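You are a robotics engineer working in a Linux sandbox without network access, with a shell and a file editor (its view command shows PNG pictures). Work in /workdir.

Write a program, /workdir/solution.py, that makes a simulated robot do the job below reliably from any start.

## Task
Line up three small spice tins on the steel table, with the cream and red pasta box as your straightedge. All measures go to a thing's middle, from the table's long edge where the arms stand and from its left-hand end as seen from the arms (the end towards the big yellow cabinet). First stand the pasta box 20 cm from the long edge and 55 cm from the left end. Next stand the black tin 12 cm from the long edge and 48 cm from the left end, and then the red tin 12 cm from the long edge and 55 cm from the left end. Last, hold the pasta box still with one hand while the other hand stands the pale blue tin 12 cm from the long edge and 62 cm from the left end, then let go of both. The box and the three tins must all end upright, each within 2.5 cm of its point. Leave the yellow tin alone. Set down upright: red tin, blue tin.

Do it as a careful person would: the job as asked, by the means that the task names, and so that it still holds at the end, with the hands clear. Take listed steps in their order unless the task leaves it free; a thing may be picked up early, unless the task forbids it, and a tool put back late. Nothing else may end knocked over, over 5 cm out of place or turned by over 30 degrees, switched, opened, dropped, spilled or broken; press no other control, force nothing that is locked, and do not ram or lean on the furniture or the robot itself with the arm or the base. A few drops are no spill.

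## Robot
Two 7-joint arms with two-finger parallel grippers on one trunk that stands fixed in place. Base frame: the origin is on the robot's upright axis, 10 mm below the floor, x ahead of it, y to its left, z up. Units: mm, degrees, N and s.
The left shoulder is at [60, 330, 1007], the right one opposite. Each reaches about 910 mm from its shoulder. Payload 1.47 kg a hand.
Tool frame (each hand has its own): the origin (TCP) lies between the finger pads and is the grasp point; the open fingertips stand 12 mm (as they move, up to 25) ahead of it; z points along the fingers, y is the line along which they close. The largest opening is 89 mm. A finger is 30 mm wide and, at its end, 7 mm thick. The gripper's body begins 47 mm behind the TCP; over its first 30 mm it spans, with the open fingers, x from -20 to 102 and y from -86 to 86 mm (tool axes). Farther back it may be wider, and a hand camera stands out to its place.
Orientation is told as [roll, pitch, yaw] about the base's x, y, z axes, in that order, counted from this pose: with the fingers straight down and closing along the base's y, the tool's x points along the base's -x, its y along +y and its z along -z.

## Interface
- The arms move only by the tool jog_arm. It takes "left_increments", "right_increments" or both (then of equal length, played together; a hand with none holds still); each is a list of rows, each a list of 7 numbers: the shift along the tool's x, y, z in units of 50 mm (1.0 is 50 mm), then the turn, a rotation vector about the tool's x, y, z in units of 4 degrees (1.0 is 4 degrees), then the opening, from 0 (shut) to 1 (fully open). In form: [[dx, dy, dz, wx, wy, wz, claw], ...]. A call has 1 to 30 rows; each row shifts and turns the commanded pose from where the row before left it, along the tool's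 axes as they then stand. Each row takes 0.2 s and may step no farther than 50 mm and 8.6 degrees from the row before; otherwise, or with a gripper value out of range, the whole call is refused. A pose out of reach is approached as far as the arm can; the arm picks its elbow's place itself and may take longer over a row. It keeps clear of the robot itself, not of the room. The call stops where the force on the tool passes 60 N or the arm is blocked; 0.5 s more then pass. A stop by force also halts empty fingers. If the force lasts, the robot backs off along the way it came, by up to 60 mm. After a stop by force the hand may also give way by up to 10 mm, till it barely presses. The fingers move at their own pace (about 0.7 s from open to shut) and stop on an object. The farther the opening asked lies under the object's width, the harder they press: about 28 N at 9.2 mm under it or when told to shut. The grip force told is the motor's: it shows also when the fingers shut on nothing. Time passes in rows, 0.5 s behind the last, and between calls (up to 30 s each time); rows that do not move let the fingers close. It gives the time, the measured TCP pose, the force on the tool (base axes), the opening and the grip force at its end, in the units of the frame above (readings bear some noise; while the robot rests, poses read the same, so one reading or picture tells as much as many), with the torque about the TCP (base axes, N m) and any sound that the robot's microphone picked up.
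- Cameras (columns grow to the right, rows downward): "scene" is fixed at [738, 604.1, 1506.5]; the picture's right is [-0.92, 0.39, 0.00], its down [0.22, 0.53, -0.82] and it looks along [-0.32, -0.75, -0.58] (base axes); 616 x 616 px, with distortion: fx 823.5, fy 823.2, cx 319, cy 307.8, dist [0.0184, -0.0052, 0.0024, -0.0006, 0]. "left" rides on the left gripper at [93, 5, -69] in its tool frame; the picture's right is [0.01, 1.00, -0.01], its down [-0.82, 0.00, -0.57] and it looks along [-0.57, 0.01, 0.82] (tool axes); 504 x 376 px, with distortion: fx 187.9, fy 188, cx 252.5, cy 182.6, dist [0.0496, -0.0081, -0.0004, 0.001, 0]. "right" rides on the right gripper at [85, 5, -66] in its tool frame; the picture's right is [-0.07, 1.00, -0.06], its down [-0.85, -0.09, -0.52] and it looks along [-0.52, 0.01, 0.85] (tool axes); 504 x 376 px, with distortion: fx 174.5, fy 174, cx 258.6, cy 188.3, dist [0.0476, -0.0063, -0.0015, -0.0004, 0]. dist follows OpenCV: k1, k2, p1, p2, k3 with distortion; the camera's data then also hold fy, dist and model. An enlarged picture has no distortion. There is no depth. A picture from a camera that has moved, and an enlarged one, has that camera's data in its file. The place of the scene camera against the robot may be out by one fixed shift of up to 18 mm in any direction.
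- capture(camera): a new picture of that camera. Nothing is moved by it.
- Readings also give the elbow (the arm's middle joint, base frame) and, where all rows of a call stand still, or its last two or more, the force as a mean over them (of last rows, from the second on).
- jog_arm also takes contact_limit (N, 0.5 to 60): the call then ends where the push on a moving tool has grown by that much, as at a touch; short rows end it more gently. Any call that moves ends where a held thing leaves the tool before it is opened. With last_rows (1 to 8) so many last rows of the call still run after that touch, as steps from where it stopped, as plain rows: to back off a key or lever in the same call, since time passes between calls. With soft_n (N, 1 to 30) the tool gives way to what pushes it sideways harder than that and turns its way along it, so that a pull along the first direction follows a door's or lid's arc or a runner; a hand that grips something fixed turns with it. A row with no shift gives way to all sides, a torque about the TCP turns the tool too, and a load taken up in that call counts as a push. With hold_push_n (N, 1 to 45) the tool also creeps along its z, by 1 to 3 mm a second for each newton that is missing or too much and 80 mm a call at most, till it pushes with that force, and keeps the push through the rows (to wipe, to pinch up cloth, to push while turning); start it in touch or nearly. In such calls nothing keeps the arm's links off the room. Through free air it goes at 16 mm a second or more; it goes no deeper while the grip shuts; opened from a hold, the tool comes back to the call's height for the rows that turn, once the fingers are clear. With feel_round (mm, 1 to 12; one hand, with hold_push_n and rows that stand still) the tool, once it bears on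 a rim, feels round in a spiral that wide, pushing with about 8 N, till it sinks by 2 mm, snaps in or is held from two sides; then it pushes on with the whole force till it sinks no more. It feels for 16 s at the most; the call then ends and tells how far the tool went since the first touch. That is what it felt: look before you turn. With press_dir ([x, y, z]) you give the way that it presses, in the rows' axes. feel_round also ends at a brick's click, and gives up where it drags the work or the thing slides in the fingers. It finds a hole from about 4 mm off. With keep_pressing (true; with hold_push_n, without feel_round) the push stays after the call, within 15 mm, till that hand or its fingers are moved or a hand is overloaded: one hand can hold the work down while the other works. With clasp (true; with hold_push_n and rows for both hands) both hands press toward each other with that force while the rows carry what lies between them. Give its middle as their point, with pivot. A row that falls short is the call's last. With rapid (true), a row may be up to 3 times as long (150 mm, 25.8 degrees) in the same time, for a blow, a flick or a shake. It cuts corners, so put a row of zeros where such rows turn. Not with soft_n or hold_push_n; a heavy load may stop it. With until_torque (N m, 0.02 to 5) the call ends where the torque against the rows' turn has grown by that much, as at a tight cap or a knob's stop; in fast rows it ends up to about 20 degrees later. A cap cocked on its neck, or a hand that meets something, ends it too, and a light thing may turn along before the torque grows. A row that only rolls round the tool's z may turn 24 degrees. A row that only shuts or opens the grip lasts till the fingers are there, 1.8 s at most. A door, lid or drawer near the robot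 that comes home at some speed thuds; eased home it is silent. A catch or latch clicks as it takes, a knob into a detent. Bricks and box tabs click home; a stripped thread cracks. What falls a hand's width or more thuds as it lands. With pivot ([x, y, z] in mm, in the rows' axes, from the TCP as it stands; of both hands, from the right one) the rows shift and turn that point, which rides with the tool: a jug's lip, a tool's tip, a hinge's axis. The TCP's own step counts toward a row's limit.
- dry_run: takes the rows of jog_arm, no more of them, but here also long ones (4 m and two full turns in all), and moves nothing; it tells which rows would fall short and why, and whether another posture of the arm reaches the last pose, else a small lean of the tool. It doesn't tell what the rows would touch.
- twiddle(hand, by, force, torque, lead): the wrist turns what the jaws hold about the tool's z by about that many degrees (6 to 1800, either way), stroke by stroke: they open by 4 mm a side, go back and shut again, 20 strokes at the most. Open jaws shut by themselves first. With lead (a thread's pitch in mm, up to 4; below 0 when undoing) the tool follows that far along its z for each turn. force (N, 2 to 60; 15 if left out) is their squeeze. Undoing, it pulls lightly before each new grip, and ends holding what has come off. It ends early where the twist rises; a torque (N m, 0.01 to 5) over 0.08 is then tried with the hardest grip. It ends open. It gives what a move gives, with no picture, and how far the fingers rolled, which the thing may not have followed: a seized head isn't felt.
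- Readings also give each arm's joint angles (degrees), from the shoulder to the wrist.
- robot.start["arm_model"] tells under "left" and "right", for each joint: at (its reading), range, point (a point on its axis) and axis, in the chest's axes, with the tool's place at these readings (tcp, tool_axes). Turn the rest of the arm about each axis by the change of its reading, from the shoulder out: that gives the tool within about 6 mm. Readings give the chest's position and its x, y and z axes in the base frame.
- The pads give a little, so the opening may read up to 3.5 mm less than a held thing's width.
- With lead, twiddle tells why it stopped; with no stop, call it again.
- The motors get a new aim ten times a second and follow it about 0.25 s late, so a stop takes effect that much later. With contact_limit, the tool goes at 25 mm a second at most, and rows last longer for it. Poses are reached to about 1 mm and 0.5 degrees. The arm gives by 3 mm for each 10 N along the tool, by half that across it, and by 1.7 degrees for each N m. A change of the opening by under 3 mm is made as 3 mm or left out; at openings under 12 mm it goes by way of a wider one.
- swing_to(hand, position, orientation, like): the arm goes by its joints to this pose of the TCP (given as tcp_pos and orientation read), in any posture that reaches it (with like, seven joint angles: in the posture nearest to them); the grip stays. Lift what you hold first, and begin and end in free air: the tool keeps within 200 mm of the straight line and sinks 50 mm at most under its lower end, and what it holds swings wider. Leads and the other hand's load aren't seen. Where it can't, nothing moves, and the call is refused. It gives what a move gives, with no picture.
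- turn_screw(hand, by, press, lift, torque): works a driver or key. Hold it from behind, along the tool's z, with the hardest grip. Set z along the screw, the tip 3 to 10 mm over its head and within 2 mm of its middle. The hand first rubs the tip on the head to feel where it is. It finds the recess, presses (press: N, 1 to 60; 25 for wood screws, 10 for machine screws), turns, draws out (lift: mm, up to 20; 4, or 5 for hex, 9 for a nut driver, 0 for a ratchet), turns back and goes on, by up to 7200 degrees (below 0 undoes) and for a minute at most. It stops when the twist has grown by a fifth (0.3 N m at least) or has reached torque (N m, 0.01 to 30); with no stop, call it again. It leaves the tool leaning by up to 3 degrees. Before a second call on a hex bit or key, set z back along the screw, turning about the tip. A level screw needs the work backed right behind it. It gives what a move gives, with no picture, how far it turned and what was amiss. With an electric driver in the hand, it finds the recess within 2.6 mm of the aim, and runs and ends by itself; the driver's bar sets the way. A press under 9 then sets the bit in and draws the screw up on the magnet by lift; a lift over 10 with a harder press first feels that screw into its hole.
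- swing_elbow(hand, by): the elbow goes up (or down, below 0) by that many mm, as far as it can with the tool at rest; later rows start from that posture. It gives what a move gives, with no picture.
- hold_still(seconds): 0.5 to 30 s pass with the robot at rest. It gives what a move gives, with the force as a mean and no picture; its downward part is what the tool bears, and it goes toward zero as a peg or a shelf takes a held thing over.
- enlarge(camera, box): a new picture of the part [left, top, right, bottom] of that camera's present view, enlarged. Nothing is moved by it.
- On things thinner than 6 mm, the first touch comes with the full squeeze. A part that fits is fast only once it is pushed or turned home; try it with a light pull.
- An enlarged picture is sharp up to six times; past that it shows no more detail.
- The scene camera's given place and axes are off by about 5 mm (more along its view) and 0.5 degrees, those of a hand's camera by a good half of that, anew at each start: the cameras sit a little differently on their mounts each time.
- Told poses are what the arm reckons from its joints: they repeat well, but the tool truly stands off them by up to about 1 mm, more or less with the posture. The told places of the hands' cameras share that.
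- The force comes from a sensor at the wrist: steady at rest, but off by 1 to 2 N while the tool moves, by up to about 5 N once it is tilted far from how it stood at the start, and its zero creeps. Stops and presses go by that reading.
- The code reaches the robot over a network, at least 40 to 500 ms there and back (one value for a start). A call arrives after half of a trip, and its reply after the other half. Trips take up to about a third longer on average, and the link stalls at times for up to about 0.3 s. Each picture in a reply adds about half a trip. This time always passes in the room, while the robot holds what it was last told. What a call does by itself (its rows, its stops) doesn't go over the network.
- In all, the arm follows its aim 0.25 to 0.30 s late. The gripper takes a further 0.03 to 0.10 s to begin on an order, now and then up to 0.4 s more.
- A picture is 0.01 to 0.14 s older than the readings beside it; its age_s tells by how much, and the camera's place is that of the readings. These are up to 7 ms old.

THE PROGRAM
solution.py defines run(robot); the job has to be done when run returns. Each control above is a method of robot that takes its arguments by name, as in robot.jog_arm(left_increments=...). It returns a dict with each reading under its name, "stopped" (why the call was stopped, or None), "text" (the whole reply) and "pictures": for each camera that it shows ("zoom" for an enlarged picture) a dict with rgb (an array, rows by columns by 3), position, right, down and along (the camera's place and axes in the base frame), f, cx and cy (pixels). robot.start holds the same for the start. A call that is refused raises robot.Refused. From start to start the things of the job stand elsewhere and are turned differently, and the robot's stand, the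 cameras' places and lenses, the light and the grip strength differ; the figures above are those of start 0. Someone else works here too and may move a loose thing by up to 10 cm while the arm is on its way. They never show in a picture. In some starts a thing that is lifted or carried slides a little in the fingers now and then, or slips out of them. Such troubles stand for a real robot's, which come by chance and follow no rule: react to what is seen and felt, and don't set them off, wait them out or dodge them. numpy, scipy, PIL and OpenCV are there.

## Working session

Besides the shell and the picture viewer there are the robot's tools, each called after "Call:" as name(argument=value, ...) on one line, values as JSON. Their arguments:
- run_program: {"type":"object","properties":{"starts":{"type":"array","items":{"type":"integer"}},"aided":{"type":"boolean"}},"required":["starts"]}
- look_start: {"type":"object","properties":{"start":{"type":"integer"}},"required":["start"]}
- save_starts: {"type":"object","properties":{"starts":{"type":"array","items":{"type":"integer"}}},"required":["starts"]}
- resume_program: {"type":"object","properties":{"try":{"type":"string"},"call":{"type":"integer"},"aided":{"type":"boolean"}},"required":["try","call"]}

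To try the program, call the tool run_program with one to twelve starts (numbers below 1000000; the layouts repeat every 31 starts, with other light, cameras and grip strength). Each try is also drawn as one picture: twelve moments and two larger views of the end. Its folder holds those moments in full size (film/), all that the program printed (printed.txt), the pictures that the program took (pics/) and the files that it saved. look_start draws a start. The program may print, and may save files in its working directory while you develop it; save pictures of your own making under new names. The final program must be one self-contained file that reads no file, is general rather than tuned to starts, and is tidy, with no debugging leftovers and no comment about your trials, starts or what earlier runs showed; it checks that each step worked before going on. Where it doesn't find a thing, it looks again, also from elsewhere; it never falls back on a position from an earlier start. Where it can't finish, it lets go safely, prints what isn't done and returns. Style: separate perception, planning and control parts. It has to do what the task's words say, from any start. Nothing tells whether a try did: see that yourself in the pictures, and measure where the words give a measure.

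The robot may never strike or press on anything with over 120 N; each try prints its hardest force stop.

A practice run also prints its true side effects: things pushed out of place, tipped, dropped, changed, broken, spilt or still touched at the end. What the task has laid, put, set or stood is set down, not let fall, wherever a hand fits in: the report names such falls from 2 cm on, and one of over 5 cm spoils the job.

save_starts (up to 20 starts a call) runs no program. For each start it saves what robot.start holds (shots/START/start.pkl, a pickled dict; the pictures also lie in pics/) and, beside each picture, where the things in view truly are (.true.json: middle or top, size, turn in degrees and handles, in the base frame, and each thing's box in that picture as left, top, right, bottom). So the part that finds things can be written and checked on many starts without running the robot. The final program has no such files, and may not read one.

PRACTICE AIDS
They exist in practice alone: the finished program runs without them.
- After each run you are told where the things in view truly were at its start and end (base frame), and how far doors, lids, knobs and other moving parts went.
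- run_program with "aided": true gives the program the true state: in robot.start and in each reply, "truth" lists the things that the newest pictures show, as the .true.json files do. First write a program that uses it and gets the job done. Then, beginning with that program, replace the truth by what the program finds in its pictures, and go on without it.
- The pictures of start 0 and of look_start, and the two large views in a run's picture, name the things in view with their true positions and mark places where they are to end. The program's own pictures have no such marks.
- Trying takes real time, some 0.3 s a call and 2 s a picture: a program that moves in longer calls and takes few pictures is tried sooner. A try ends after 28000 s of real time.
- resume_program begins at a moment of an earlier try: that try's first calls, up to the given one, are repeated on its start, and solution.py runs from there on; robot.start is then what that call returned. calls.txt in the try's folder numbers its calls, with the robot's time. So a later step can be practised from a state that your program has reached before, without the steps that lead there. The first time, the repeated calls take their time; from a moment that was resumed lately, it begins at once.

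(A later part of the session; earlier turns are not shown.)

```bash
cd /workdir && cat src/50_control.py src/60_task.py
```

```text
# =====================================================================================
# Control
# =====================================================================================

FAST, NEAR, CARRYING, FEELING = (40, 7), (8, 2), (5, 3), (1.5, 1)  # mm and degrees per row
MOST_ROWS = 30
TOUCH = "the hand touched something"
EASY_POSTURE = [-35, -30, 0, 90, 20, 85, -30]


class Arms:
    """The two arms: readings, checked moves and pictures."""

    def __init__(self, robot):
        self.robot, self.state = robot, robot.start
        self.asked_opening = {hand: MAX_OPENING for hand in HANDS}
        self.camera = {hand: (robot.start["pictures"][hand]["position"] - self.position(hand)) @ self.axes(hand)
                       for hand in HANDS}

    def position(self, hand):
        return np.array(self.state[hand + "_tcp_pos"], float)

    def axes(self, hand):
        return Rotation.from_euler("xyz", self.state[hand + "_orientation"], degrees=True).as_matrix() @ FINGERS_DOWN

    def pose(self, hand):
        position, (x, y, z) = self.position(hand), self.axes(hand).T
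        return np.array([*position, unwound(hand, position, bearing(y) + 90), np.degrees(np.arctan2(x[2], -z[2]))])

    def opening(self, hand):
        return self.state[hand + "_width"]

    def force(self, hand):
        """The force on the tool along its heading, across it and up."""
        heading = self.pose(hand)[3]
        return np.array([level(heading), level(heading + 90), UP]) @ self.state[hand + "_contact_force"]

    def spheres(self, hand, pose=None):
        pose = self.pose(hand) if pose is None else pose
        return np.vstack([riding(pose, hand_spheres(self.opening(hand), self.camera[hand])), arm_posture(hand, pose)[0]])

    def view(self, hand, picture=None):
        picture = picture or self._call("capture", camera=hand)["pictures"][hand]
        DBG(hand, picture, self.state)
        return View(hand, picture, np.vstack([self.spheres(one) for one in HANDS]))

    def _call(self, control, **arguments):
        try:
            return getattr(self.robot, control)(**arguments)
        except self.robot.Refused as refusal:
            print("DBG refused", control, refusal)
            raise Trouble(f"{control} was refused: {refusal}") from refusal

    def _rows(self, hand, poses):
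        position, axes, rows = self.position(hand), self.axes(hand), []
        for pose in poses:
            turn = Rotation.from_matrix(axes.T @ tool_axes(pose)).as_rotvec(degrees=True)
            rows.append([*((pose[:3] - position) @ axes / 50), *(turn / 4), self.asked_opening[hand] / MAX_OPENING])
            position, axes = pose[:3], tool_axes(pose)
        return {hand + "_increments": np.array(rows).tolist()}

    def reaches(self, hand, knots):
        """Whether the robot itself finds this path in reach."""
        knots = np.vstack([self.pose(hand), knots])
        marks = np.cumsum(travel(knots)) / travel(knots).sum()
        parts = np.sort(np.append(marks, np.linspace(0, 1, MOST_ROWS + 2 - len(marks))[1:-1]))
        text = self._call("dry_run", **self._rows(hand, resampled(knots, parts)))["text"]
        if "fall short" in text: print("DBG dry", text[:400].replace("\n", " "), [int(np.searchsorted(parts, m)) + 1 for m in marks])
        return "fall short" not in text

    def move(self, paths, pace, contact=None):
        """Move each hand through its knots, all in time with each other.

        Returns None at the end of the way, TOUCH where the contact limit was met, or else why it stopped.
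        """
        timed = {}
        for hand, knots in paths.items():
            knots = np.vstack([self.pose(hand), knots])
            legs = np.diff(knots, axis=0)
            rows = np.maximum(norm(legs[:, :3]) / pace[0], norm(legs[:, 3:]) / pace[1])
            timed[hand] = knots, np.append(0, np.cumsum(rows + 1e-6))
        count = int(np.ceil(max(marks[-1] for _, marks in timed.values())))
        # The last row stands still, so that the arm has settled when it is read.
        for parts in np.array_split(np.append(np.arange(1, count + 1) / count, 1), count // MOST_ROWS + 1):
            order, aims = {} if contact is None else {"contact_limit": float(contact)}, {}
            for hand, (knots, marks) in timed.items():
                poses = np.column_stack([np.interp(parts * marks[-1], marks, values) for values in knots.T])
                order.update(self._rows(hand, poses))
                aims[hand] = poses[-1]
            self.state = self._call("jog_arm", **order)
            for hand, aim in aims.items(): print("DBG move" + "2" * (len(aims) > 1), self.state["t"], hand, np.round(aim), np.round(self.pose(hand) - aim, 1), self.state[hand + "_contact_force"], self.opening(hand), self.state[hand + "_grasp_force"], np.round(self.state[hand + "_joint angles"]).astype(int), self.state["stopped"] or ""); DBG(hand, None, self.state)
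            if self.state["stopped"]:
                return TOUCH if "force on the tool changed" in self.state["stopped"] else self.state["stopped"]
            for hand, aim in aims.items():
                if apart(aim, self.pose(hand)) > 10:
                    return f"the {hand} hand fell short"
        return None

    def go(self, paths, pace):
        """A move that has to run to its end."""
        stopped = self.move(paths, pace)
        if stopped:
            raise Trouble(stopped)

    def unwind(self, hand):
        """With the hand in free air: bring the arm back to the posture in the middle of its joints' ranges."""
        joints = self.state[hand + "_joint angles"]
        if max(abs(joints[2]), abs(joints[4]) - 45) > 30:
            with suppress(Trouble):
                self.state = self._call("swing_to", hand=hand, like=EASY_POSTURE, position=self.position(hand).tolist(),
                                        orientation=list(self.state[hand + "_orientation"]))
            print("DBG elbow unwind", self.state["t"], hand, np.round(joints), np.round(self.state[hand + "_joint angles"]), self.state["stopped"] or "")

    def keep_elbow_up(self, hand):
        """Bring a drifting elbow back to the top, where the plans expect it."""
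        drift = arm_posture(hand, self.pose(hand))[0][-1, :3] - self.state[hand + "_elbow"]
        if norm(drift) > 55 and drift[2] > 5:
            with suppress(Trouble):
                self.state = self._call("swing_elbow", hand=hand, by=float(drift[2] + 20))
            print("DBG elbow", self.state["t"], hand, np.round(drift), np.round(arm_posture(hand, self.pose(hand))[0][-1, :3] - self.state[hand + "_elbow"]), np.round(self.state[hand + "_joint angles"]), self.state["stopped"] or "")

    def set_fingers(self, hand, opening):
        self.asked_opening[hand] = float(np.clip(opening, 0, MAX_OPENING))
        row = [0.0] * 6 + [self.asked_opening[hand] / MAX_OPENING]
        self.state = self._call("jog_arm", **{hand + "_increments": [row, row]})
        print("DBG fingers", self.state["t"], hand, round(opening, 1), self.opening(hand), self.state[hand + "_grasp_force"], self.state[hand + "_contact_force"], self.state[hand + "_wrist_torque"], self.state["stopped"] or "")

    def holds(self, hand):
        """Whether the fingers have stopped on something short of the opening asked."""
        return self.opening(hand) > self.asked_opening[hand] + 4 and self.state[hand + "_grasp_force"] > 5


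# =====================================================================================
# The task
# =====================================================================================

# Poses above everything on the table from which the hand cameras look it over.
STATIONS = {
    "left": np.array([[360, 150, 1400, 10, 42], [560, 70, 1330, -15, 35], [720, 280, 1290, -10, 40],
                      [540, 530, 1315, -35, 35], [360, 490, 1400, -20, 42]], float),
    "right": np.array([[340, -660, 1370, 10, 42], [520, -620, 1295, 15, 35], [720, -300, 1290, 10, 40],
                       [580, -80, 1330, 20, 35], [360, -150, 1400, -10, 42]], float),
}
# Shifts of all stations, for looking again from elsewhere.
OTHER_SIGHTS = np.array([[0, 0, 0, 0, 0], [-50, 45, -10, -8, -4], [-50, -45, -10, 8, -4], [-20, 0, -15, 0, -10]], float)
REST = {"left": np.array([400, 470, 1340, 0, 35.0]), "right": np.array([400, -470, 1340, 0, 35.0])}
LABELS = {"box": "pasta box", "black": "black tin", "red": "red tin", "blue": "pale blue tin"}
WELL_PLACED, STILL_PLACED = (14, 7), (18, 25)  # mm and degrees off the goal
SQUEEZE = 12.0  # how far under a thing's width the fingers are told to shut
AWKWARD = 14.0  # the cost of a transfer from which a stopover is weighed against it
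MOST_ROUNDS = 24


class Job:
    """Looks the table over, does the first step that is not done, and looks again."""

    def __init__(self, robot):
        self.arms = Arms(robot)
        self.first_views = [self.arms.view(hand, robot.start["pictures"][hand]) for hand in HANDS]
        self.mounts = self.table = self.scene = None
        self.stood, self.done = set(), set()  # set down at the goal; seen to stand there
        self.blocked_grasps, self.missed = [], []

    def work(self):
        self.raise_hands()
        sight = 0
        for _ in range(MOST_ROUNDS):
            if sight == len(OTHER_SIGHTS):
                break
            try:
                self.rest()
                sight += 1
                self.survey(OTHER_SIGHTS[sight - 1])
                if not self.left_to_do():
                    return
                plan = self.plan(self.left_to_do()[0])
                sight = 0
                self.carry_out(plan)
            except Trouble as trouble:
                print("Looking again:", trouble)
        self.rest()

    def left_to_do(self):
        return [name for name in GOALS if name not in self.done]

    # Looking

    def look(self, hand):
        return self.corrected(self.arms.view(hand))

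    def corrected(self, view):
        view.origin, view.axes = remounted(view, self.mounts[view.hand])
        return view

    def survey(self, shift):
        views = []
        for stations in zip(*(STATIONS[hand] + shift for hand in HANDS)):
            self.arms.move(dict(zip(HANDS, stations)), FAST)
            views += [self.arms.view(hand) for hand in HANDS]
        self.arms.go(REST, FAST)
        for hand in HANDS:
            self.arms.unwind(hand)
        self.mounts = self.mounts or mount_errors(self.first_views + views)
        views = [self.corrected(view) for view in views]
        self.table = self.table or find_table(views)
        if self.table is None:
            raise Trouble("the table's edges were not found")
        self.scene = understand(views, self.table)
        self.done = {name for name in self.stood
                     if self.scene.in_place(name, *(STILL_PLACED if name in self.done else WELL_PLACED))}
        print("DBG scene", np.round(self.table.corner, 1), round(self.table.heading, 2), *[f"{n} {np.round(t.foot[:2])}" + ("" if t.round else f" {np.round(t.size)} {t.heading:.0f}") for n, t in self.scene.things.items()], "done", self.done)
        DBG("scene", None, dict(table=vars(self.table), things={n: vars(t) for n, t in self.scene.things.items()}, heights=self.scene.heights, mounts=self.mounts, cams=self.arms.camera))

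    def look_closely(self, hand, thing):
        """How far a thing stands off its known place. If it is gone, only a new survey can overrule that."""
        seen = confirm(self.look(hand), thing)
        if seen and seen.near(thing, 12, 7):
            return np.zeros(3) if seen.near(thing, 6, 7) else seen.foot - thing.foot
        if any(thing.near(earlier, 6, 4) for earlier in self.missed):
            return np.zeros(3)
        self.missed.append(thing)
        raise Trouble(f"the {LABELS[thing.name]} is not where it was")

    # Choosing

    def planner(self, hand, without=None, other_pose=None):
        other_arm = self.arms.spheres(OTHER[hand], other_pose)
        return Planner(hand, self.arms.camera[hand], Space(self.scene, without, other_arm))

    def planners(self, without):
        return [self.planner(hand, without) for hand in HANDS]

    def with_box_held(self, goal):
        thing = self.scene.things[goal.name]
        for hand in sorted(HANDS, key=lambda hand: norm(thing.foot + goal.foot - 2 * SHOULDER[hand])):
            for hold in plan_holds(self.planner(OTHER[hand], "box"), self.scene.things["box"])[:40:10]:
                if self.in_reach(OTHER[hand], hold):
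                    for plan in plan_transfers([self.planner(hand, goal.name, hold.pose)], thing, goal):
                        yield replace(plan, hold=hold)

    def choices(self, name):
        """Transfers to the goal; failing good ones, those that bring the thing to a better place or clear the way."""
        scene, planners = self.scene, self.planners(name)
        thing, (goal, *near_goal) = scene.things[name], goal_choices(scene, name)

        def direct(place, firm=True):
            return self.with_box_held(place) if name == "blue" else plan_transfers(planners, thing, place, firm)

        plans = direct(goal)
        for plan in plans:
            if plan.cost > AWKWARD:
                plans = chain([plan], plans)
                break
            yield plan
        yield from merge(plans, plan_stopovers(planners, scene, thing, goal), key=lambda plan: plan.cost)
        if name == "box":
            yield from plan_turns(planners, thing, goal)
            yield from direct(goal, firm=False)
        for place in near_goal:
            yield from direct(place, firm=False)
        for other in (scene.things[later] for later in self.left_to_do()[1:] if later in scene.things):
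            if min(thing.distance(other.middle), goal.distance(other.middle)) < 90:
                for place in spare_places(scene, other, thing):
                    yield from plan_transfers(self.planners(other.name), other, place)

    def in_reach(self, hand, grasp, *further):
        way, _ = self.planner(hand).path(self.arms.pose(hand), grasp.above, grasp.opening)
        return way is not None and self.arms.reaches(hand, np.vstack([way[1:], grasp.pose, *further]))

    def plan(self, name):
        if name not in self.scene.things:
            raise Trouble(f"the {LABELS[name]} was not found")
        for plan in self.choices(name):
            blocked = any(apart(pose, plan.pick.pose) < 20 for pose in self.blocked_grasps)
            outline = resampled(plan.path, np.linspace(0, 1, 8))
            print("DBG plan", plan.goal.name, plan.hand, round(plan.cost, 1), *NOTES[plan.path.tobytes()], np.round(plan.pick.pose), round(plan.pick.opening), np.round(plan.place.pose), "rise", round(plan.path[:, 2].max() - plan.pick.pose[2]), *(["hold", np.round(plan.hold.pose)] if plan.hold else []))
            if not blocked and self.in_reach(plan.hand, plan.pick, outline, plan.place.pose, plan.place.above):
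                return plan
        raise Trouble(f"no way was found to move the {LABELS[name]}")

    # Moving

    def raise_hands(self):
        """From the start pose: up first, then round to face the table."""
        paths = {}
        for hand in HANDS:
            pose = self.arms.pose(hand)
            outward = (pose[:3] - SHOULDER[hand]) * [1, 1, 0]
            pose[:3] = SHOULDER[hand] + unit(outward) * min(norm(outward), 400) + 280 * UP
            paths[hand] = [pose, [*pose[:3], 0, 35]]
        self.arms.move(paths, FAST)

    def travel_to(self, hand, pose, opening):
        path, _ = self.planner(hand).path(self.arms.pose(hand), pose, opening)
        if path is None:
            raise Trouble(f"no clear way for the {hand} hand")
        self.arms.asked_opening[hand] = opening
        legs = int(travel(path).sum() / 170) + 1
        for parts in np.linspace(0, 1, 8 * legs + 1)[1:].reshape(legs, 8):
            self.arms.go({hand: resampled(path, parts)}, FAST)
            self.arms.keep_elbow_up(hand)

    def rest(self):
        """Take the hands that are down among the things up to their rest, the higher one first."""
        for hand in sorted(HANDS, key=lambda hand: -self.arms.position(hand)[2]):
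            if self.scene and self.arms.position(hand)[2] < self.table.top + TALLEST + 30:
                self.travel_to(hand, REST[hand], self.arms.asked_opening[hand])
            self.arms.asked_opening[hand] = MAX_OPENING

    def take(self, hand, name, grasp):
        """Shut the hand on a thing. Returns the grasp as it was made and the force on the empty hand."""
        arms, thing = self.arms, self.scene.things[name]
        self.travel_to(hand, grasp.above, grasp.opening)
        shift = self.look_closely(hand, thing)
        grasp = replace(grasp, pose=shifted(grasp.pose, shift), above=shifted(grasp.above, shift))
        if arms.move({hand: [grasp.above, grasp.pose]}, NEAR, contact=7):
            self.blocked_grasps.append(grasp.pose)
            arms.go({hand: grasp.above}, NEAR)
            raise Trouble(f"the hand did not get round the {LABELS[name]}")
        empty = arms.force(hand)
        arms.set_fingers(hand, thing.size[1] - SQUEEZE)
        if not arms.holds(hand):
            self.let_go(hand, grasp)
            raise Trouble(f"the fingers missed the {LABELS[name]}")
        return grasp, empty

    def let_go(self, hand, grasp):
        self.arms.set_fingers(hand, grasp.opening)
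        self.arms.go({hand: shifted(self.arms.pose(hand), grasp.above[:3] - grasp.pose[:3])}, NEAR)

    def lower(self, hand, grasp, weight):
        """Lower what the hand holds till the table takes it. Returns whether it got there."""
        return self.arms.move({hand: shifted(grasp.pose, -8 * UP)}, FEELING, contact=4 + weight) in (TOUCH, None)

    def carry(self, hand, path):
        """Carry in short legs, and stop where anything is touched. Returns how far along the path it got."""
        arms, at = self.arms, 0
        hanging = arms.force(hand)
        for _ in range(len(path) // 8 + 5):
            leg = path[at:at + 9]
            if len(leg) == 1 or not arms.holds(hand):
                break
            stopped = arms.move({hand: leg[1:]}, CARRYING, contact=3.5)
            at += np.argmin([apart(pose, arms.pose(hand)) for pose in leg]) if stopped else len(leg) - 1
            print("DBG strain", at, len(path) - 1, np.round(arms.force(hand) - hanging, 1))
            arms.keep_elbow_up(hand)
            if stopped not in (TOUCH, None) or norm(arms.force(hand) - hanging) > 2.3:
                break
        return at

    def land_early(self, plan, pick, at, weight):
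        """Set the load down at the last free spot on its way, or else where it was taken."""
        back = max(np.flatnonzero(plan.landings[:at]), default=0)
        self.arms.move({plan.hand: plan.path[back:at + 1][::-1]}, CARRYING)
        pose = plan.path[back] * [1, 1, 0, 1, 1] + plan.place.pose * [0, 0, 1, 0, 0]
        spot = replace(plan.place, pose=pose, above=shifted(pose, 85 * UP)) if back else pick
        self.lower(plan.hand, spot, weight)
        self.let_go(plan.hand, spot)
        return back

    def turn(self, plan):
        pick, _ = self.take(plan.hand, "box", plan.pick)
        self.arms.move({plan.hand: shifted(plan.path, (pick.pose - plan.pick.pose)[:3])}, NEAR, contact=15)
        self.scene.things["box"] = plan.goal
        self.let_go(plan.hand, plan.place)

    def transfer(self, plan):
        arms, hand, name = self.arms, plan.hand, plan.goal.name
        pick, empty = self.take(hand, name, plan.pick)
        arms.move({hand: plan.path[0]}, CARRYING)
        weight = np.clip(empty[2] - arms.force(hand)[2], 0, 15)
        at = self.carry(hand, plan.path)
        arms.view(hand)  # DBG
        self.scene.things[name] = carried_to(plan, at)
        if at == len(plan.path) - 1 and arms.holds(hand) and self.lower(hand, plan.place, weight):
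            self.stood.add(name)
            return self.let_go(hand, plan.place)
        if arms.holds(hand):
            self.scene.things[name] = carried_to(plan, self.land_early(plan, pick, at, weight))
            raise Trouble(f"the {LABELS[name]} was held up on its way and set down")
        self.let_go(hand, replace(plan.place, above=shifted(plan.place.pose, 60 * UP)))
        raise Trouble(f"the {LABELS[name]} slipped out of the fingers")

    def carry_out(self, plan):
        self.stood.discard(plan.goal.name)
        if plan.landings is None:
            return self.turn(plan)
        if plan.hold is None:
            return self.transfer(plan)
        hold, _ = self.take(OTHER[plan.hand], "box", plan.hold)
        try:
            self.transfer(plan)
        finally:
            self.let_go(OTHER[plan.hand], hold)


def run(robot):
    job = Job(robot)
    try:
        job.work()
    except Trouble as trouble:
        print("Stopped:", trouble)
    for name in job.left_to_do():
        print(f"Not done: the {LABELS[name]} was not seen standing at its place.")
```

```bash
cd /workdir && cat src/30_find.py
```

```text
@dataclass
class Table:
    """The table top: its near left corner, and the heading that leads away from the long edge."""
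    corner: np.ndarray
    heading: float

    @property
    def top(self):
        return self.corner[2]

    def point(self, inward, along):
        return (self.corner + np.asarray(inward)[..., None] * level(self.heading)
                + np.asarray(along)[..., None] * level(self.heading - 90))

    def measures(self, points):
        offset = points - self.corner
        return np.stack([offset @ level(self.heading), offset @ level(self.heading - 90)], axis=-1)


@dataclass
class Thing:
    """A tin or the box: the middle of its foot, and its size along its heading, across it and up."""
    name: str
    foot: np.ndarray
    size: np.ndarray
    heading: float = 0.0

    @property
    def round(self):
        return self.name != "box"

    @property
    def axes(self):
        return np.array([level(self.heading), level(self.heading + 90), UP])

    @property
    def middle(self):
        return self.foot + self.size[2] / 2 * UP

    def near(self, other, distance, turn):
        return norm(self.foot - other.foot) < distance and (self.round or abs(wrap(self.heading - other.heading, 180)) < turn)

    def corners(self, grown=0.0):
        if self.round:
            ring = level(np.arange(0, 360, 20.0))[:, :2]
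        else:
            ring = np.array([[1, 1], [-1, 1], [-1, -1], [1, -1]])
        signs = np.array([[*place, up] for up in (-1, 1) for place in ring])
        return self.middle + signs * (self.size / 2 + grown) @ self.axes

    def hides(self, origin, points):
        """Whether it stands between a camera and each point."""
        axes = replace(self, heading=bearing(origin - self.foot)).axes if self.round else self.axes
        start, run = (origin - self.middle) @ axes.T, (points - origin) @ axes.T + 1e-9
        one, other = (self.size / 2 - start) / run, (-self.size / 2 - start) / run
        return np.minimum(one, other).max(axis=-1) < np.minimum(np.maximum(one, other).min(axis=-1), 1)

    def distance(self, points):
        """How far each point lies outside it (below 0 inside)."""
        local = (points - self.middle) @ self.axes.T
        if self.round:
            beyond = [np.hypot(local[..., 0], local[..., 1]) - self.size[0] / 2]
        else:
            beyond = [np.abs(local[..., k]) - self.size[k] / 2 for k in (0, 1)]
        beyond.append(np.abs(local[..., 2]) - self.size[2] / 2)
        return np.sqrt(sum(np.maximum(b, 0) ** 2 for b in beyond)) + np.minimum(np.maximum.reduce(beyond), 0)


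def fit_edges(views, model, values, feature, reaches, slack):
    """Fit a model's edges to the pictures.

    model(values) gives points on the edges and each edge's outward direction;
    feature(view) gives an image that falls off outwards across them.
    reaches are the search widths in mm of the rounds; slack is how far each value may well move.
    Returns the values and the share of the points in view that lie on an edge.
    """
    first = np.array(values, float)
    values, share = first, 0.0
    images = [feature(view) for view in views]
    for reach in reaches:
        points, outward = model(values)
        found, tried = [], 0
        for view, image in zip(views, images):
            pixels = view.project(points)
            along = view.project(points + np.cross(UP, outward)) - pixels
            normal = unit(along[:, ::-1] * [1, -1])
            normal *= np.sign(dot(normal, view.project(points + outward) - pixels))[:, None]
            scale = view.focal[0] / np.maximum((points - view.origin) @ view.axes[2], 50)
            steps = np.linspace(-1, 1, 41) * np.maximum(reach * scale, 2.0)[:, None]
            line = pixels[:, None] + steps[..., None] * normal[:, None]
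            seen = sample(view.open, line).min(axis=1) > 0.99
            fall = sample(image, line - normal[:, None]) - sample(image, line + normal[:, None])
            index = np.flatnonzero(seen & (fall.max(axis=1) > 0.05))
            found.append((view, index, line[index, fall.argmax(axis=1)[index]], normal[index] / scale[index, None]))
            tried += seen.sum()

        def misses(trial):
            places = model(trial)[0]
            return np.concatenate([dot(view.project(places[index]) - edge, normal) for view, index, edge, normal in found])

        values = optimize.least_squares(lambda trial: np.append(misses(trial), (trial - first) / slack), values,
                                        loss="cauchy", f_scale=max(2.0, reach / 4), x_scale=slack, max_nfev=30).x
        share = (np.abs(misses(values)) < 4).sum() / max(tried, 20)
    return values, share


def find_table(views):
    """The table top from where the bare patches end towards the robot and towards the left."""
    rims = []
    for view in views:
        filled = ndimage.binary_fill_holes(view.bare)
        dark = morph(view.open & (view.colour[..., 0] < -0.35), cv2.MORPH_DILATE, 4)
        rows, columns = np.nonzero(morph(filled, cv2.MORPH_GRADIENT, 1) & ~filled & dark)
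        if len(rows):
            rims.append((view, view.rays(np.column_stack([columns, rows])), filled))

    def rim_points(top, outward):
        found = []
        for view, rays, filled in rims:
            points = view.origin + rays * ((top - view.origin[2]) / rays[:, 2:])
            found.append(points[sample(filled, view.project(points - 15 * outward)) > 0.5])
        return np.concatenate(found)

    def best_line(points, outward):
        counts = ndimage.gaussian_filter1d(np.histogram(points @ outward, 1000, (-1000, 1000))[0] * 1.0, 2)
        return counts.max(), (2 * counts.argmax() - 999) * outward

    best = (0, None)
    for top in np.arange(-220, 0, 10) + SHOULDER["left"][2]:
        near, left = rim_points(top, level(180)), rim_points(top, level(90))
        for heading in np.arange(-25, 25.1, 0.5):
            (near_count, near_shift), (left_count, left_shift) = (best_line(near, level(heading + 180)),
                                                                  best_line(left, level(heading + 90)))
            if near_count * left_count > best[0]:
                best = (near_count * left_count, [*(near_shift + left_shift)[:2], top, heading])
    if best[1] is None:
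        return None

    def edges(values):
        table = Table(values[:3], values[3])
        long, end = np.arange(15, 900, 12.0), np.arange(15, 400, 8.0)
        return (np.vstack([table.point(0 * long, long), table.point(end, 0 * end)]),
                level(values[3] + np.append(0 * long + 180, 0 * end + 90)))

    def lightness(view):
        return blur(np.exp(view.colour[..., 0]), 0.6)

    values, share = fit_edges(views, edges, best[1], lightness, (14, 7, 5), np.array([20, 20, 20, 2.0]))
    return Table(values[:3], values[3]) if share > 0.4 else None


def table_grid(table, cell):
    """Points that cover the work area of the table top."""
    return table.point(*np.meshgrid(np.arange(-20, 500, cell), np.arange(-20, 1060, cell), indexing="ij"))


def lid_likeness(view, grid, cell):
    """For each point of a level grid: how well a lid's rim and inner ring show round it, and how much is in view."""
    pixels = view.project(grid)
    seen = ndimage.binary_erosion(sample(view.open, pixels) > 0.99, iterations=2).astype(np.float32)
    flat = blur(sample(view.colour, pixels), 0.7)
    slope = np.gradient(flat, axis=0) + 1j * np.gradient(flat, axis=1)
    direction = (slope ** 2).sum(-1) / ((np.abs(slope) ** 2).sum(-1) + 0.02 ** 2) * seen
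    span = np.arange(-int(30 / cell), int(30 / cell) + 1) * cell
    offset = span[:, None] + 1j * span
    part = np.abs(offset) / (TIN_DIAMETER / 2)
    rings = np.exp(-0.5 * ((part - 0.97) / 0.08) ** 2) + np.exp(-0.5 * ((part - 0.55) / 0.08) ** 2)
    rings /= rings.sum()
    likeness = signal.fftconvolve(direction, rings * np.exp(-2j * np.angle(offset)), "same").real
    return likeness, signal.fftconvolve(seen, rings, "same")


def find_lid(views, near, reach):
    """The likeliest lid's middle within reach of a point and at its height, with its likeness."""
    span = np.arange(-reach - 32, reach + 32.1)
    grid = near + np.stack(np.broadcast_arrays(span[:, None], span, 0.0), axis=-1)
    likeness, seen = np.sum([lid_likeness(view, grid, 1.0) for view in views], axis=0)
    likeness = np.where(norm(grid - near) <= reach, likeness / np.maximum(seen, 0.8), -1)
    return grid.reshape(-1, 3)[likeness.argmax()], likeness.max()


def colour_name(colour):
    if colour is None:
        return None
    lightness, redness, yellowness = colour
    if redness > 0.2 and redness > 0.7 * yellowness:
        return "red"
    if lightness + 2 * yellowness < -0.45 and lightness < -0.82:
        return "black"
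    if yellowness > 0.25:
        return "yellow"
    return "blue" if yellowness + redness < 0.08 and lightness > -0.82 else None


def usual_colour(views, patch, others):
    """The median colour of the points patch(view) where nothing hides them; None if too few show."""
    colours = []
    for view in views:
        points = patch(view).reshape(-1, 3)
        shown = view.sees(points) & ~np.any([other.hides(view.origin, points) for other in others], axis=0)
        colours.extend(sample(view.colour, view.project(points))[shown])
    return np.median(colours, axis=0) if len(colours) > 20 else None


def has_steel_lid(views, tin, others):
    lid = tin.foot + TIN_HEIGHT * UP + level(np.arange(0, 360, 30.0)) * TIN_DIAMETER / 6
    colour = usual_colour(views, lambda view: lid, others)
    return colour is not None and norm(colour[1:]) < 0.1 and colour[0] > -0.65


def wall_colour(views, tin, others):
    def below_label(view):
        sight = unit(view.origin - tin.foot)
        heights = np.linspace(0.12, 0.55, round(12 * norm(sight[:2]))) * TIN_HEIGHT
        return tin.foot + level(bearing(sight) + np.linspace(-55, 55, 15)) * TIN_DIAMETER / 2 + heights[:, None, None] * UP

    return usual_colour(views, below_label, others)


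def find_tins(views, table, others):
    """The standing tins by name, from the lids on which several views agree."""
    cell = 2.0
    grid = table_grid(table, cell) + TIN_HEIGHT * UP
    each = np.array([blur(cv2.dilate(lid_likeness(view, grid, cell)[0], disc(1)), 0.8) for view in views])
    likeness = np.sort(each, axis=0)[-4:].mean(axis=0)
    peaks = (likeness == cv2.dilate(likeness, disc(20))) & (likeness > 0.33)
    found = []
    for at in sorted(zip(*np.nonzero(peaks)), key=lambda at: -likeness[at]):
        showing = [view for view, one in zip(views, each) if one[at] > 0.22]
        tin = Thing("tin", find_lid(showing, grid[at], reach=4)[0] - TIN_HEIGHT * UP, TIN_SIZE)
        if has_steel_lid(showing, tin, others):
            found.append((tin, showing))
    tins = {}
    for tin, showing in found:
        name = colour_name(wall_colour(showing, tin, others + [other for other, _ in found if other is not tin]))
        if name and name not in tins:
            tins[name] = replace(tin, name=name)
        else: print("DBG odd tin", name, np.round(tin.foot), len(showing))
    return tins


def creaminess(view):
    """From 0 to 1: how much each pixel is like the box's bright cream top."""
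    lightness, redness, yellowness = np.moveaxis(blur(view.colour, 0.7), -1, 0)
    return np.clip(np.minimum.reduce([(lightness + 0.2) / 0.2, yellowness / 0.1, (0.32 - yellowness) / 0.1,
                                      (0.18 - np.abs(redness)) / 0.08]), 0, 1)


def cream_tops(views, table, height):
    """Box-sized cream rectangles at this height on which the views agree, each with how well they do."""
    cell = 3.0
    grid = table_grid(table, cell) + height * UP
    cream = seen = 0
    for view in views:
        pixels = view.project(grid)
        cream = cream + sample(view.open & (creaminess(view) > 0.5), pixels)
        seen = seen + sample(view.open, pixels)
    share = cream / np.maximum(seen, min(2, len(views)))
    labels, count = ndimage.label(morph(share > 0.55, cv2.MORPH_OPEN, 3))
    for label in range(1, count + 1):
        patch = labels == label
        centre, (length, width), heading = cv2.minAreaRect(grid[patch][:, :2].astype(np.float32))
        if length < width:
            length, width, heading = width, length, heading + 90
        if 100 < length < 160 and 38 < width < 72:
            yield (share[patch] ** 3).sum(), Thing("box", np.array([*centre, table.top]),
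                                                  np.array([length + cell, width + cell, height]), heading)


def refine_box(views, box, size_slack):
    """The box with the edges of its top fitted to the views, and the share of them that fit."""
    def as_box(values):
        return Thing("box", np.array([*values[:2], box.foot[2]]), values[3:], values[2])

    long, short = np.linspace(-0.9, 0.9, 14), np.linspace(-0.75, 0.75, 6)
    places = [[a, b, 1] for b in (-1, 1) for a in long] + [[a, b, 1] for a in (-1, 1) for b in short]
    outward = np.trunc(places) * [1, 1, 0]

    def edges(values):
        trial = as_box(values)
        return trial.middle + places * trial.size / 2 @ trial.axes, outward @ trial.axes

    values, share = fit_edges(views, edges, [*box.foot[:2], box.heading, *box.size], creaminess, (10, 5),
                              np.array([20, 20, 10] + [size_slack] * 3))
    return as_box(values), share


def has_red_band(views, box):
    red = []
    for side, outward in ((0, box.axes[0]), (0, -box.axes[0]), (1, box.axes[1]), (1, -box.axes[1])):
        row = np.linspace(-0.45, 0.45, 12)[:, None] * box.size[1 - side] * box.axes[1 - side]
        band = box.foot + outward * box.size[side] / 2 + row + np.linspace(0.1, 0.35, 8)[:, None, None] * box.size[2] * UP
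        for view in views:
            if unit(view.origin - box.middle) @ outward > 0.3:
                red.extend(sample(view.colour[..., 1], view.project(band))[view.sees(band)] > 0.22)
    return np.sum(red) >= 0.15 * len(red)


def find_box(views, table):
    """The standing pasta box: a cream top over sides with a red band."""
    tops = [top for height in range(160, 225, 8) for top in cream_tops(views, table, height)]
    for _, box in sorted(tops, key=lambda top: -top[0]):
        box, share = refine_box(views, box, 10)
        if share > 0.5 and 155 < box.size[2] < 225 and has_red_band(views, box):
            return box
    return None


HEIGHT_CELL, TALLEST = 5.0, 330.0
THIN_RIM_HEIGHT = 150.0  # up to here a crate may have rims too thin to be made out


def may_be_surface(views, points):
    """False for points that the views show in clearly different colours, as they do with empty air."""
    colours = np.ma.array([sample(view.colour, view.project(points)) for view in views])
    colours[~np.array([view.sees(points) for view in views])] = np.ma.masked
    usual = np.ma.median(colours, axis=0)
    allowed = np.array([0.2, 0.09, 0.09]) + 0.25 * np.abs(usual)
    second_worst, worst = np.sort((np.abs(colours - usual) / allowed).filled(0).max(axis=-1), axis=0)[-2:]
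    count = colours[..., 0].count(axis=0)
    return np.where(count >= 5, second_worst, worst) < 1


def height_map(views, table, things):
    """How high anything but the given things may stand on each cell of the work area.

    A sight line that ends on bare table is free, and so is all above it. Two views have to agree.
    What is left is cut down to the highest point nearby that may be a surface.
    """
    grid = table_grid(table, HEIGHT_CELL)
    bare = [morph(view.bare, cv2.MORPH_DILATE, 1) for view in views]
    clear = covered = 0
    for view, mask in zip(views, bare):
        strange = view.open & ~mask
        for thing in things:
            strange &= ~view.outline(thing.corners(grown=8))
        pixels = view.project(grid)
        clear = clear + (sample(mask, pixels) > 0.5)
        covered = covered + (sample(strange, pixels) > 0.5)
    on_table = (table.measures(grid) > 8).all(axis=-1)
    taken = on_table & (covered > 1.5 * clear)
    taken = morph(morph(taken, cv2.MORPH_OPEN, 1), cv2.MORPH_CLOSE, 2)
    unseen = on_table & (covered + clear == 0)
    for thing in things:
        taken &= thing.distance(grid) > 6
        unseen &= thing.distance(grid) > 25
    taken = morph(taken, cv2.MORPH_OPEN, 3) | morph(unseen, cv2.MORPH_OPEN, 3)
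    levels = np.arange(0, TALLEST + 1, HEIGHT_CELL)
    columns = grid[taken][:, None] + levels[:, None] * UP
    lowest = [np.where(sample(mask, view.project(columns)) > 0.5, levels, TALLEST).min(axis=1)
              for view, mask in zip(views, bare)]
    heights = np.zeros(taken.shape)
    heights[taken] = np.maximum(np.sort(lowest, axis=0)[1], TIN_HEIGHT)
    surface = np.zeros(taken.shape + levels.shape, bool)
    surface[taken] = may_be_surface(views, columns) & (levels <= heights[taken][:, None])
    tops = (ndimage.binary_opening(surface, np.ones((3, 3, 1))) * levels).max(axis=-1)
    heights = np.minimum(heights, np.maximum(cv2.dilate(tops, disc(9)) + HEIGHT_CELL, THIN_RIM_HEIGHT))
    return ndimage.grey_opening(ndimage.grey_closing(heights, 3), 3)


@dataclass
class Scene:
    """All that is known of the table top."""
    table: Table
    things: dict
    heights: np.ndarray

    def goal(self, name):
        """The thing as it is to stand in the end; the box runs along the table's edge."""
        return replace(self.things[name], foot=self.table.point(*GOALS[name]), heading=self.table.heading + 90)

    def in_place(self, name, distance, turn):
        return name in self.things and self.things[name].near(self.goal(name), distance, turn)


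def understand(views, table):
    box = find_box(views, table)
    things = {"box": box} if box else {}
    things.update(find_tins(views, table, list(things.values())))
    return Scene(table, things, height_map(views, table, things.values()))


def confirm(view, thing):
    """The thing as a close view shows it, or None if it is not about where it is expected."""
    if thing.round:
        lid, likeness = find_lid([view], thing.foot + TIN_HEIGHT * UP, reach=16)
        print("DBG confirm", thing.name, np.round(lid - thing.foot, 1), round(likeness, 2))
        return replace(thing, foot=lid - TIN_HEIGHT * UP) if likeness > 0.3 else None
    box, share = refine_box([view], thing, 0.5)
    print("DBG confirm box", np.round(box.foot - thing.foot, 1), np.round(box.size - thing.size, 1), round(box.heading - thing.heading, 1), round(share, 2))
    return replace(box, size=thing.size) if share > 0.6 else None
```

```bash
cd /workdir && cat dev/load.py dev/mock.py dev/ed.py dev/d.sh dev/build.sh dev/dbg_tail.py; ls runs; nproc
```

```text
import glob,json,pickle,sys,os,time
import numpy as np
from PIL import Image
sys.path.insert(0,'/workdir/dev')
from mont import mont
src=''.join(open(f).read() for f in sorted(glob.glob('/workdir/src/*.py')))
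open('/workdir/dev/sol.py','w').write(src)
from sol import *
import sol
np.set_printoptions(precision=1,suppress=True,linewidth=200)
SURVEYS={int(d.split('start')[1]):d for d in glob.glob('/workdir/runs/00[45]_start*')}
def pic(f):
    p=json.load(open(f[:-4]+'.json')); p['rgb']=np.array(Image.open(f).convert('RGB')); return p
def truth(s):
    th={}
    for f in glob.glob(f'/workdir/shots/{s}/pics/*.true.json'):
        for t in json.load(open(f))['things']: th[t['name']]=t
    return th
def old_views(s):
    d=SURVEYS[s]; log=pickle.load(open(d+'/log.pkl','rb'))[2:]
    fs=[f for f in sorted(glob.glob(d+'/pics/*.png')) if '000_' not in f and 'zoom' not in f]
    out=[]
    for f,(h,t,st) in zip(fs,log):
        p=pic(f); pose=np.array(t,float); pose[:3]=st[h+'_tcp_pos']
        cam=(p['position']-pose[:3])@tool_axes(pose)
        v=View(h,p,np.vstack([riding(pose,hand_spheres(89,cam)),arm_posture(h,pose)[0]])); v.rgb=p['rgb']; v.cam=cam; out.append(v)
    return out
def show_masks(vs):
    ims=[]
    for v in vs:
        im=v.rgb.copy(); im[v.bare]=im[v.bare]*[.6,1,.5]; im[~v.open]=im[~v.open]*[.5,.5,.5]+[0,0,110]; ims.append(im)
    return ims
NAMES={'pasta box':'box','pepper tin':'black','chilli powder tin':'red','aniseed tin':'blue'}
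def draw_map(tb,things,H,label=''):
    im=cv2.applyColorMap((H/330*255).astype('u1'),cv2.COLORMAP_TURBO)[...,::-1].copy(); im[H==0]=235
    k=2.2; im=cv2.resize(im,None,fx=k,fy=k,interpolation=0)
    for t in things:
        m=(tb.measures(t.corners())+22.5)/5*k
        cv2.fillConvexPoly(im,cv2.convexHull(m[:,::-1].astype('i4')),dict(box=(200,170,120),red=(200,0,0),black=(0,0,0),blue=(120,170,220),yellow=(220,190,0)).get(t.name,(255,0,255)))
    for g in GOALS.values(): cv2.drawMarker(im,(int((g[1]+22.5)/5*k),int((g[0]+22.5)/5*k)),(0,140,0),0,8)
    im=im[::-1].copy(); cv2.putText(im,str(label),(3,im.shape[0]-4),0,.5,(0,0,0),2); im[0]=0; im[:,0]=0; return im

def start_views(s):
    d=pickle.load(open(f'/workdir/shots/{s}/start.pkl','rb')); out=[]
    for h in HANDS:
        p=d['pictures'][h]; pose=np.array([*d[h+'_tcp_pos'],180,0.]); cam=(p['position']-pose[:3])@tool_axes(pose)
        out.append(View(h,p,riding(pose,hand_spheres(89,cam))))
    return out
def report(s,tb,T):
    th=truth(s); e=th['sorting table edge']; b=T['box']; tr=th['pasta box']
    print(s,tb.measures(np.array(e['top']))-[130,700],round(tb.top-e['top'][2],1),len(T),*[T[v].foot[:2]-th[k]['centre'][:2] for k,v in NAMES.items()],'size',b.size[:2]-tr['size'][:2],round(b.size[2]+tb.top-tr['foot_top_z'][1],1),round(wrap(b.heading-tr['yaw'],180),1))

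def runlog(d):
    return pickle.load(open(f'/workdir/runs/{d}/dbg.pkl','rb'))
sol.DBG=lambda *a: None
class FakeArms(Arms):
    def __init__(self,cams): self.camera=cams; self.asked_opening={h:89 for h in HANDS}
def run_scenes(L):
    out=[]
    for h,p,st in L:
        if h=='scene': out.append((Scene(Table(**st['table']),{n:Thing(**t) for n,t in st['things'].items()},st['heights']),st))
    return out
def run_view(L,i,correct=True):
    st=run_scenes(L)[0][1]; a=FakeArms(st['cams']); h,p,a.state=L[i]; v=a.view(h,p); v.pose=a.pose(h); v.state=a.state
    if correct: v.origin,v.axes=remounted(v,st['mounts'][h])
    return v
def survey_views(L,k):
    idx=[i for i,e in enumerate(L) if e[0]=='scene']
    return [run_view(L,i) for i in [i for i in range(idx[k]) if L[i][1] is not None][-10:]]
def crops(vs,p,n=64,k=2):
    return [cv2.resize(cv2.getRectSubPix(v.rgb,(n,n),tuple(map(float,np.clip(v.project(np.array(p,float)),0,[503,375])))),None,fx=k,fy=k,interpolation=cv2.INTER_CUBIC) for v in vs]
def fk_points(model,q,chest):
    R=np.eye(3); t=np.zeros(3); pts=[]
    for p,a,q0,qi in zip(np.array(model['point']),np.array(model['axis']),model['at'],q):
        pts.append(R@p+t); r=Rotation.from_rotvec(a*(qi-q0),degrees=True).as_matrix(); t=t+R@(p-r@p); R=R@r
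    return np.array(pts+[R@model['tcp']+t])+chest
"""Offline smoke test: kinematic robot + scene from a run log. usage: mock.py run_dir [scene index]"""
import sys,copy; sys.path.insert(0,'/workdir/dev')
from load import *
class Mock:
    class Refused(Exception): pass
    def __init__(s,L,k=0):
        s.scene=copy.deepcopy(run_scenes(L)[k][0]); s.pics={h:[p for hh,p,_ in L if hh==h and p is not None] for h in HANDS}
        s.st=dict(L[0][2]); s.st['stopped']=None; s.start=dict(s.st,pictures={h:s.pics[h][0] for h in HANDS}); s.held={}; s.n={h:0 for h in HANDS}
    def capture(s,camera):
        s.n[camera]+=1; return dict(s.st,pictures={camera:s.pics[camera][1+(s.n[camera]-1)%5]})
    def dry_run(s,**k):
        assert all(len(v)<=30 for v in k.values()); return dict(text='every row is in reach')
    def swing_elbow(s,hand,by): return dict(s.st)
    def swing_to(s,**k): return dict(s.st)
    def hold_still(s,seconds): return dict(s.st)
    def jog_arm(s,contact_limit=None,**k):
        a=FakeArms(None); a.state=s.st
        for key,rows in k.items():
            h=key.split('_')[0]; p,A=a.position(h),a.axes(h); assert 1<=len(rows)<=30
            for r in rows:
                r=np.array(r); assert norm(r[:3])<=1 and norm(r[3:6])*4<=8.6 and 0<=r[6]<=1,r
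                p=p+A@r[:3]*50; A=A@Rotation.from_rotvec(r[3:6]*4,degrees=True).as_matrix()
            s.st[h+'_tcp_pos']=p; s.st[h+'_orientation']=Rotation.from_matrix(A@FINGERS_DOWN).as_euler('xyz',degrees=True); s.st[h+'_elbow']=[0,0,1400]
            w=r[6]*89; f=0
            for n,t in s.scene.things.items():
                if h not in s.held and t.distance(p)<0 and w<t.size[1]: s.held[h]=(n,(t.foot-p)@A,level(t.heading)@A)
            if h in s.held:
                n,o,d=s.held[h]; t=s.scene.things[n]; t.foot=np.append((p+A@o)[:2],s.scene.table.top); t.heading=float(bearing(A@d))
                if w<t.size[1]: w,f=t.size[1],28
                else: del s.held[h]
            s.st[h+'_width']=w; s.st[h+'_grasp_force']=f
        s.st['t']=round(s.st['t']+len(rows)*.2+.8,1)
        return dict(s.st)
if __name__=='__main__':
    import builtins
    sol.print=lambda *a: None if str(a[0]).startswith(("DBG move","DBG strain","DBG elbow",'DBG fingers')) else builtins.print(*a)
    m=Mock(runlog(sys.argv[1]),int(sys.argv[2]) if sys.argv[2:] else 0); real=sol.understand; first=[]
    def und(views,table,*a):
        if not first: first.append(real(views,table,*a))
        return copy.deepcopy(m.scene)
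    sol.understand=und; sol.confirm=lambda v,t:t
    t0=time.time(); sol.run(m); print('robot time',m.st['t'],'cpu',round(time.time()-t0))
def sub(f,a,b):
    f='/workdir/src/'+f; s=open(f).read(); assert s.count(a)==1,(f,a,s.count(a)); open(f,'w').write(s.replace(a,b))
def between(f,a,z,b):
    """replace from marker a up to (not including) marker z (None: end of file)"""
    f='/workdir/src/'+f; s=open(f).read(); assert s.count(a)==1,(f,a,s.count(a)); i=s.index(a); j=len(s) if z is None else s.index(z,i+1); open(f,'w').write(s[:i]+b+s[j:])
M,V,F,P,C,T='10_model.py','20_view.py','30_find.py','40_plan.py','50_control.py','60_task.py'
#!/bin/bash
# d.sh run [pattern-to-drop]: short debug log
grep -v "move2\|\[log\|elbow${2:+\|$2}" /workdir/runs/$1/dbg.txt | sed 's/^DBG //; s/  */ /g; s/\[ /[/g; s/\.\([] ]\)/\1/g; s/stopped in row \([0-9]*\) ([a-z ]*): the force on the tool changed.*/TOUCH row \1/; s/; the commanded.*//' | cut -c1-${W:-200}
#!/bin/bash
# dev build: src/*.py + debug tail -> solution.py
cd /workdir; cat src/*.py dev/dbg_tail.py > solution.py; python3 -m py_compile solution.py


import builtins as _b, pickle as _pk
np.set_printoptions(suppress=True, linewidth=250, legacy="1.25")
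_LOG, _TXT = [], []
def DBG(hand, picture, state):
    _LOG.append((hand, picture, {k: v for k, v in state.items() if k not in ("pictures",)}))
    _TXT.append(f"   [log {len(_LOG)-1}: picture {hand}]") if picture is not None else None
    if "sound" in state.get("text", "") or "heard" in state.get("text", ""): _TXT.append("SOUND " + str([l for l in state["text"].split("\n") if "sound" in l or "heard" in l]))
def print(*a):
    s = " ".join(str(x) for x in a); _TXT.append(s)
    if not s.startswith("DBG"): _b.print(s[:200])
_run = run
def run(robot):
    try: _run(robot)
    finally:
        open("dbg.txt", "w").write("\n".join(_TXT) + "\n"); _pk.dump(_LOG, open("dbg.pkl", "wb"))
002_start0
003_start0
003_start12
003_start13
003_start16
003_start17
003_start18
003_start19
003_start2
003_start4
003_start6
003_start7
003_start9
004_start4
005_start0
005_start12
005_start13
005_start14
005_start16
005_start17
005_start18
005_start19
005_start2
005_start6
005_start7
005_start9
006_start0
006_start2
007_start0
007_start14
007_start2
008_start0
008_start14
008_start2
009_start13
009_start16
009_start17
009_start2
009_start4
009_start6
010_start10
010_start16
010_start4
010_start6
010_start7
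2
```

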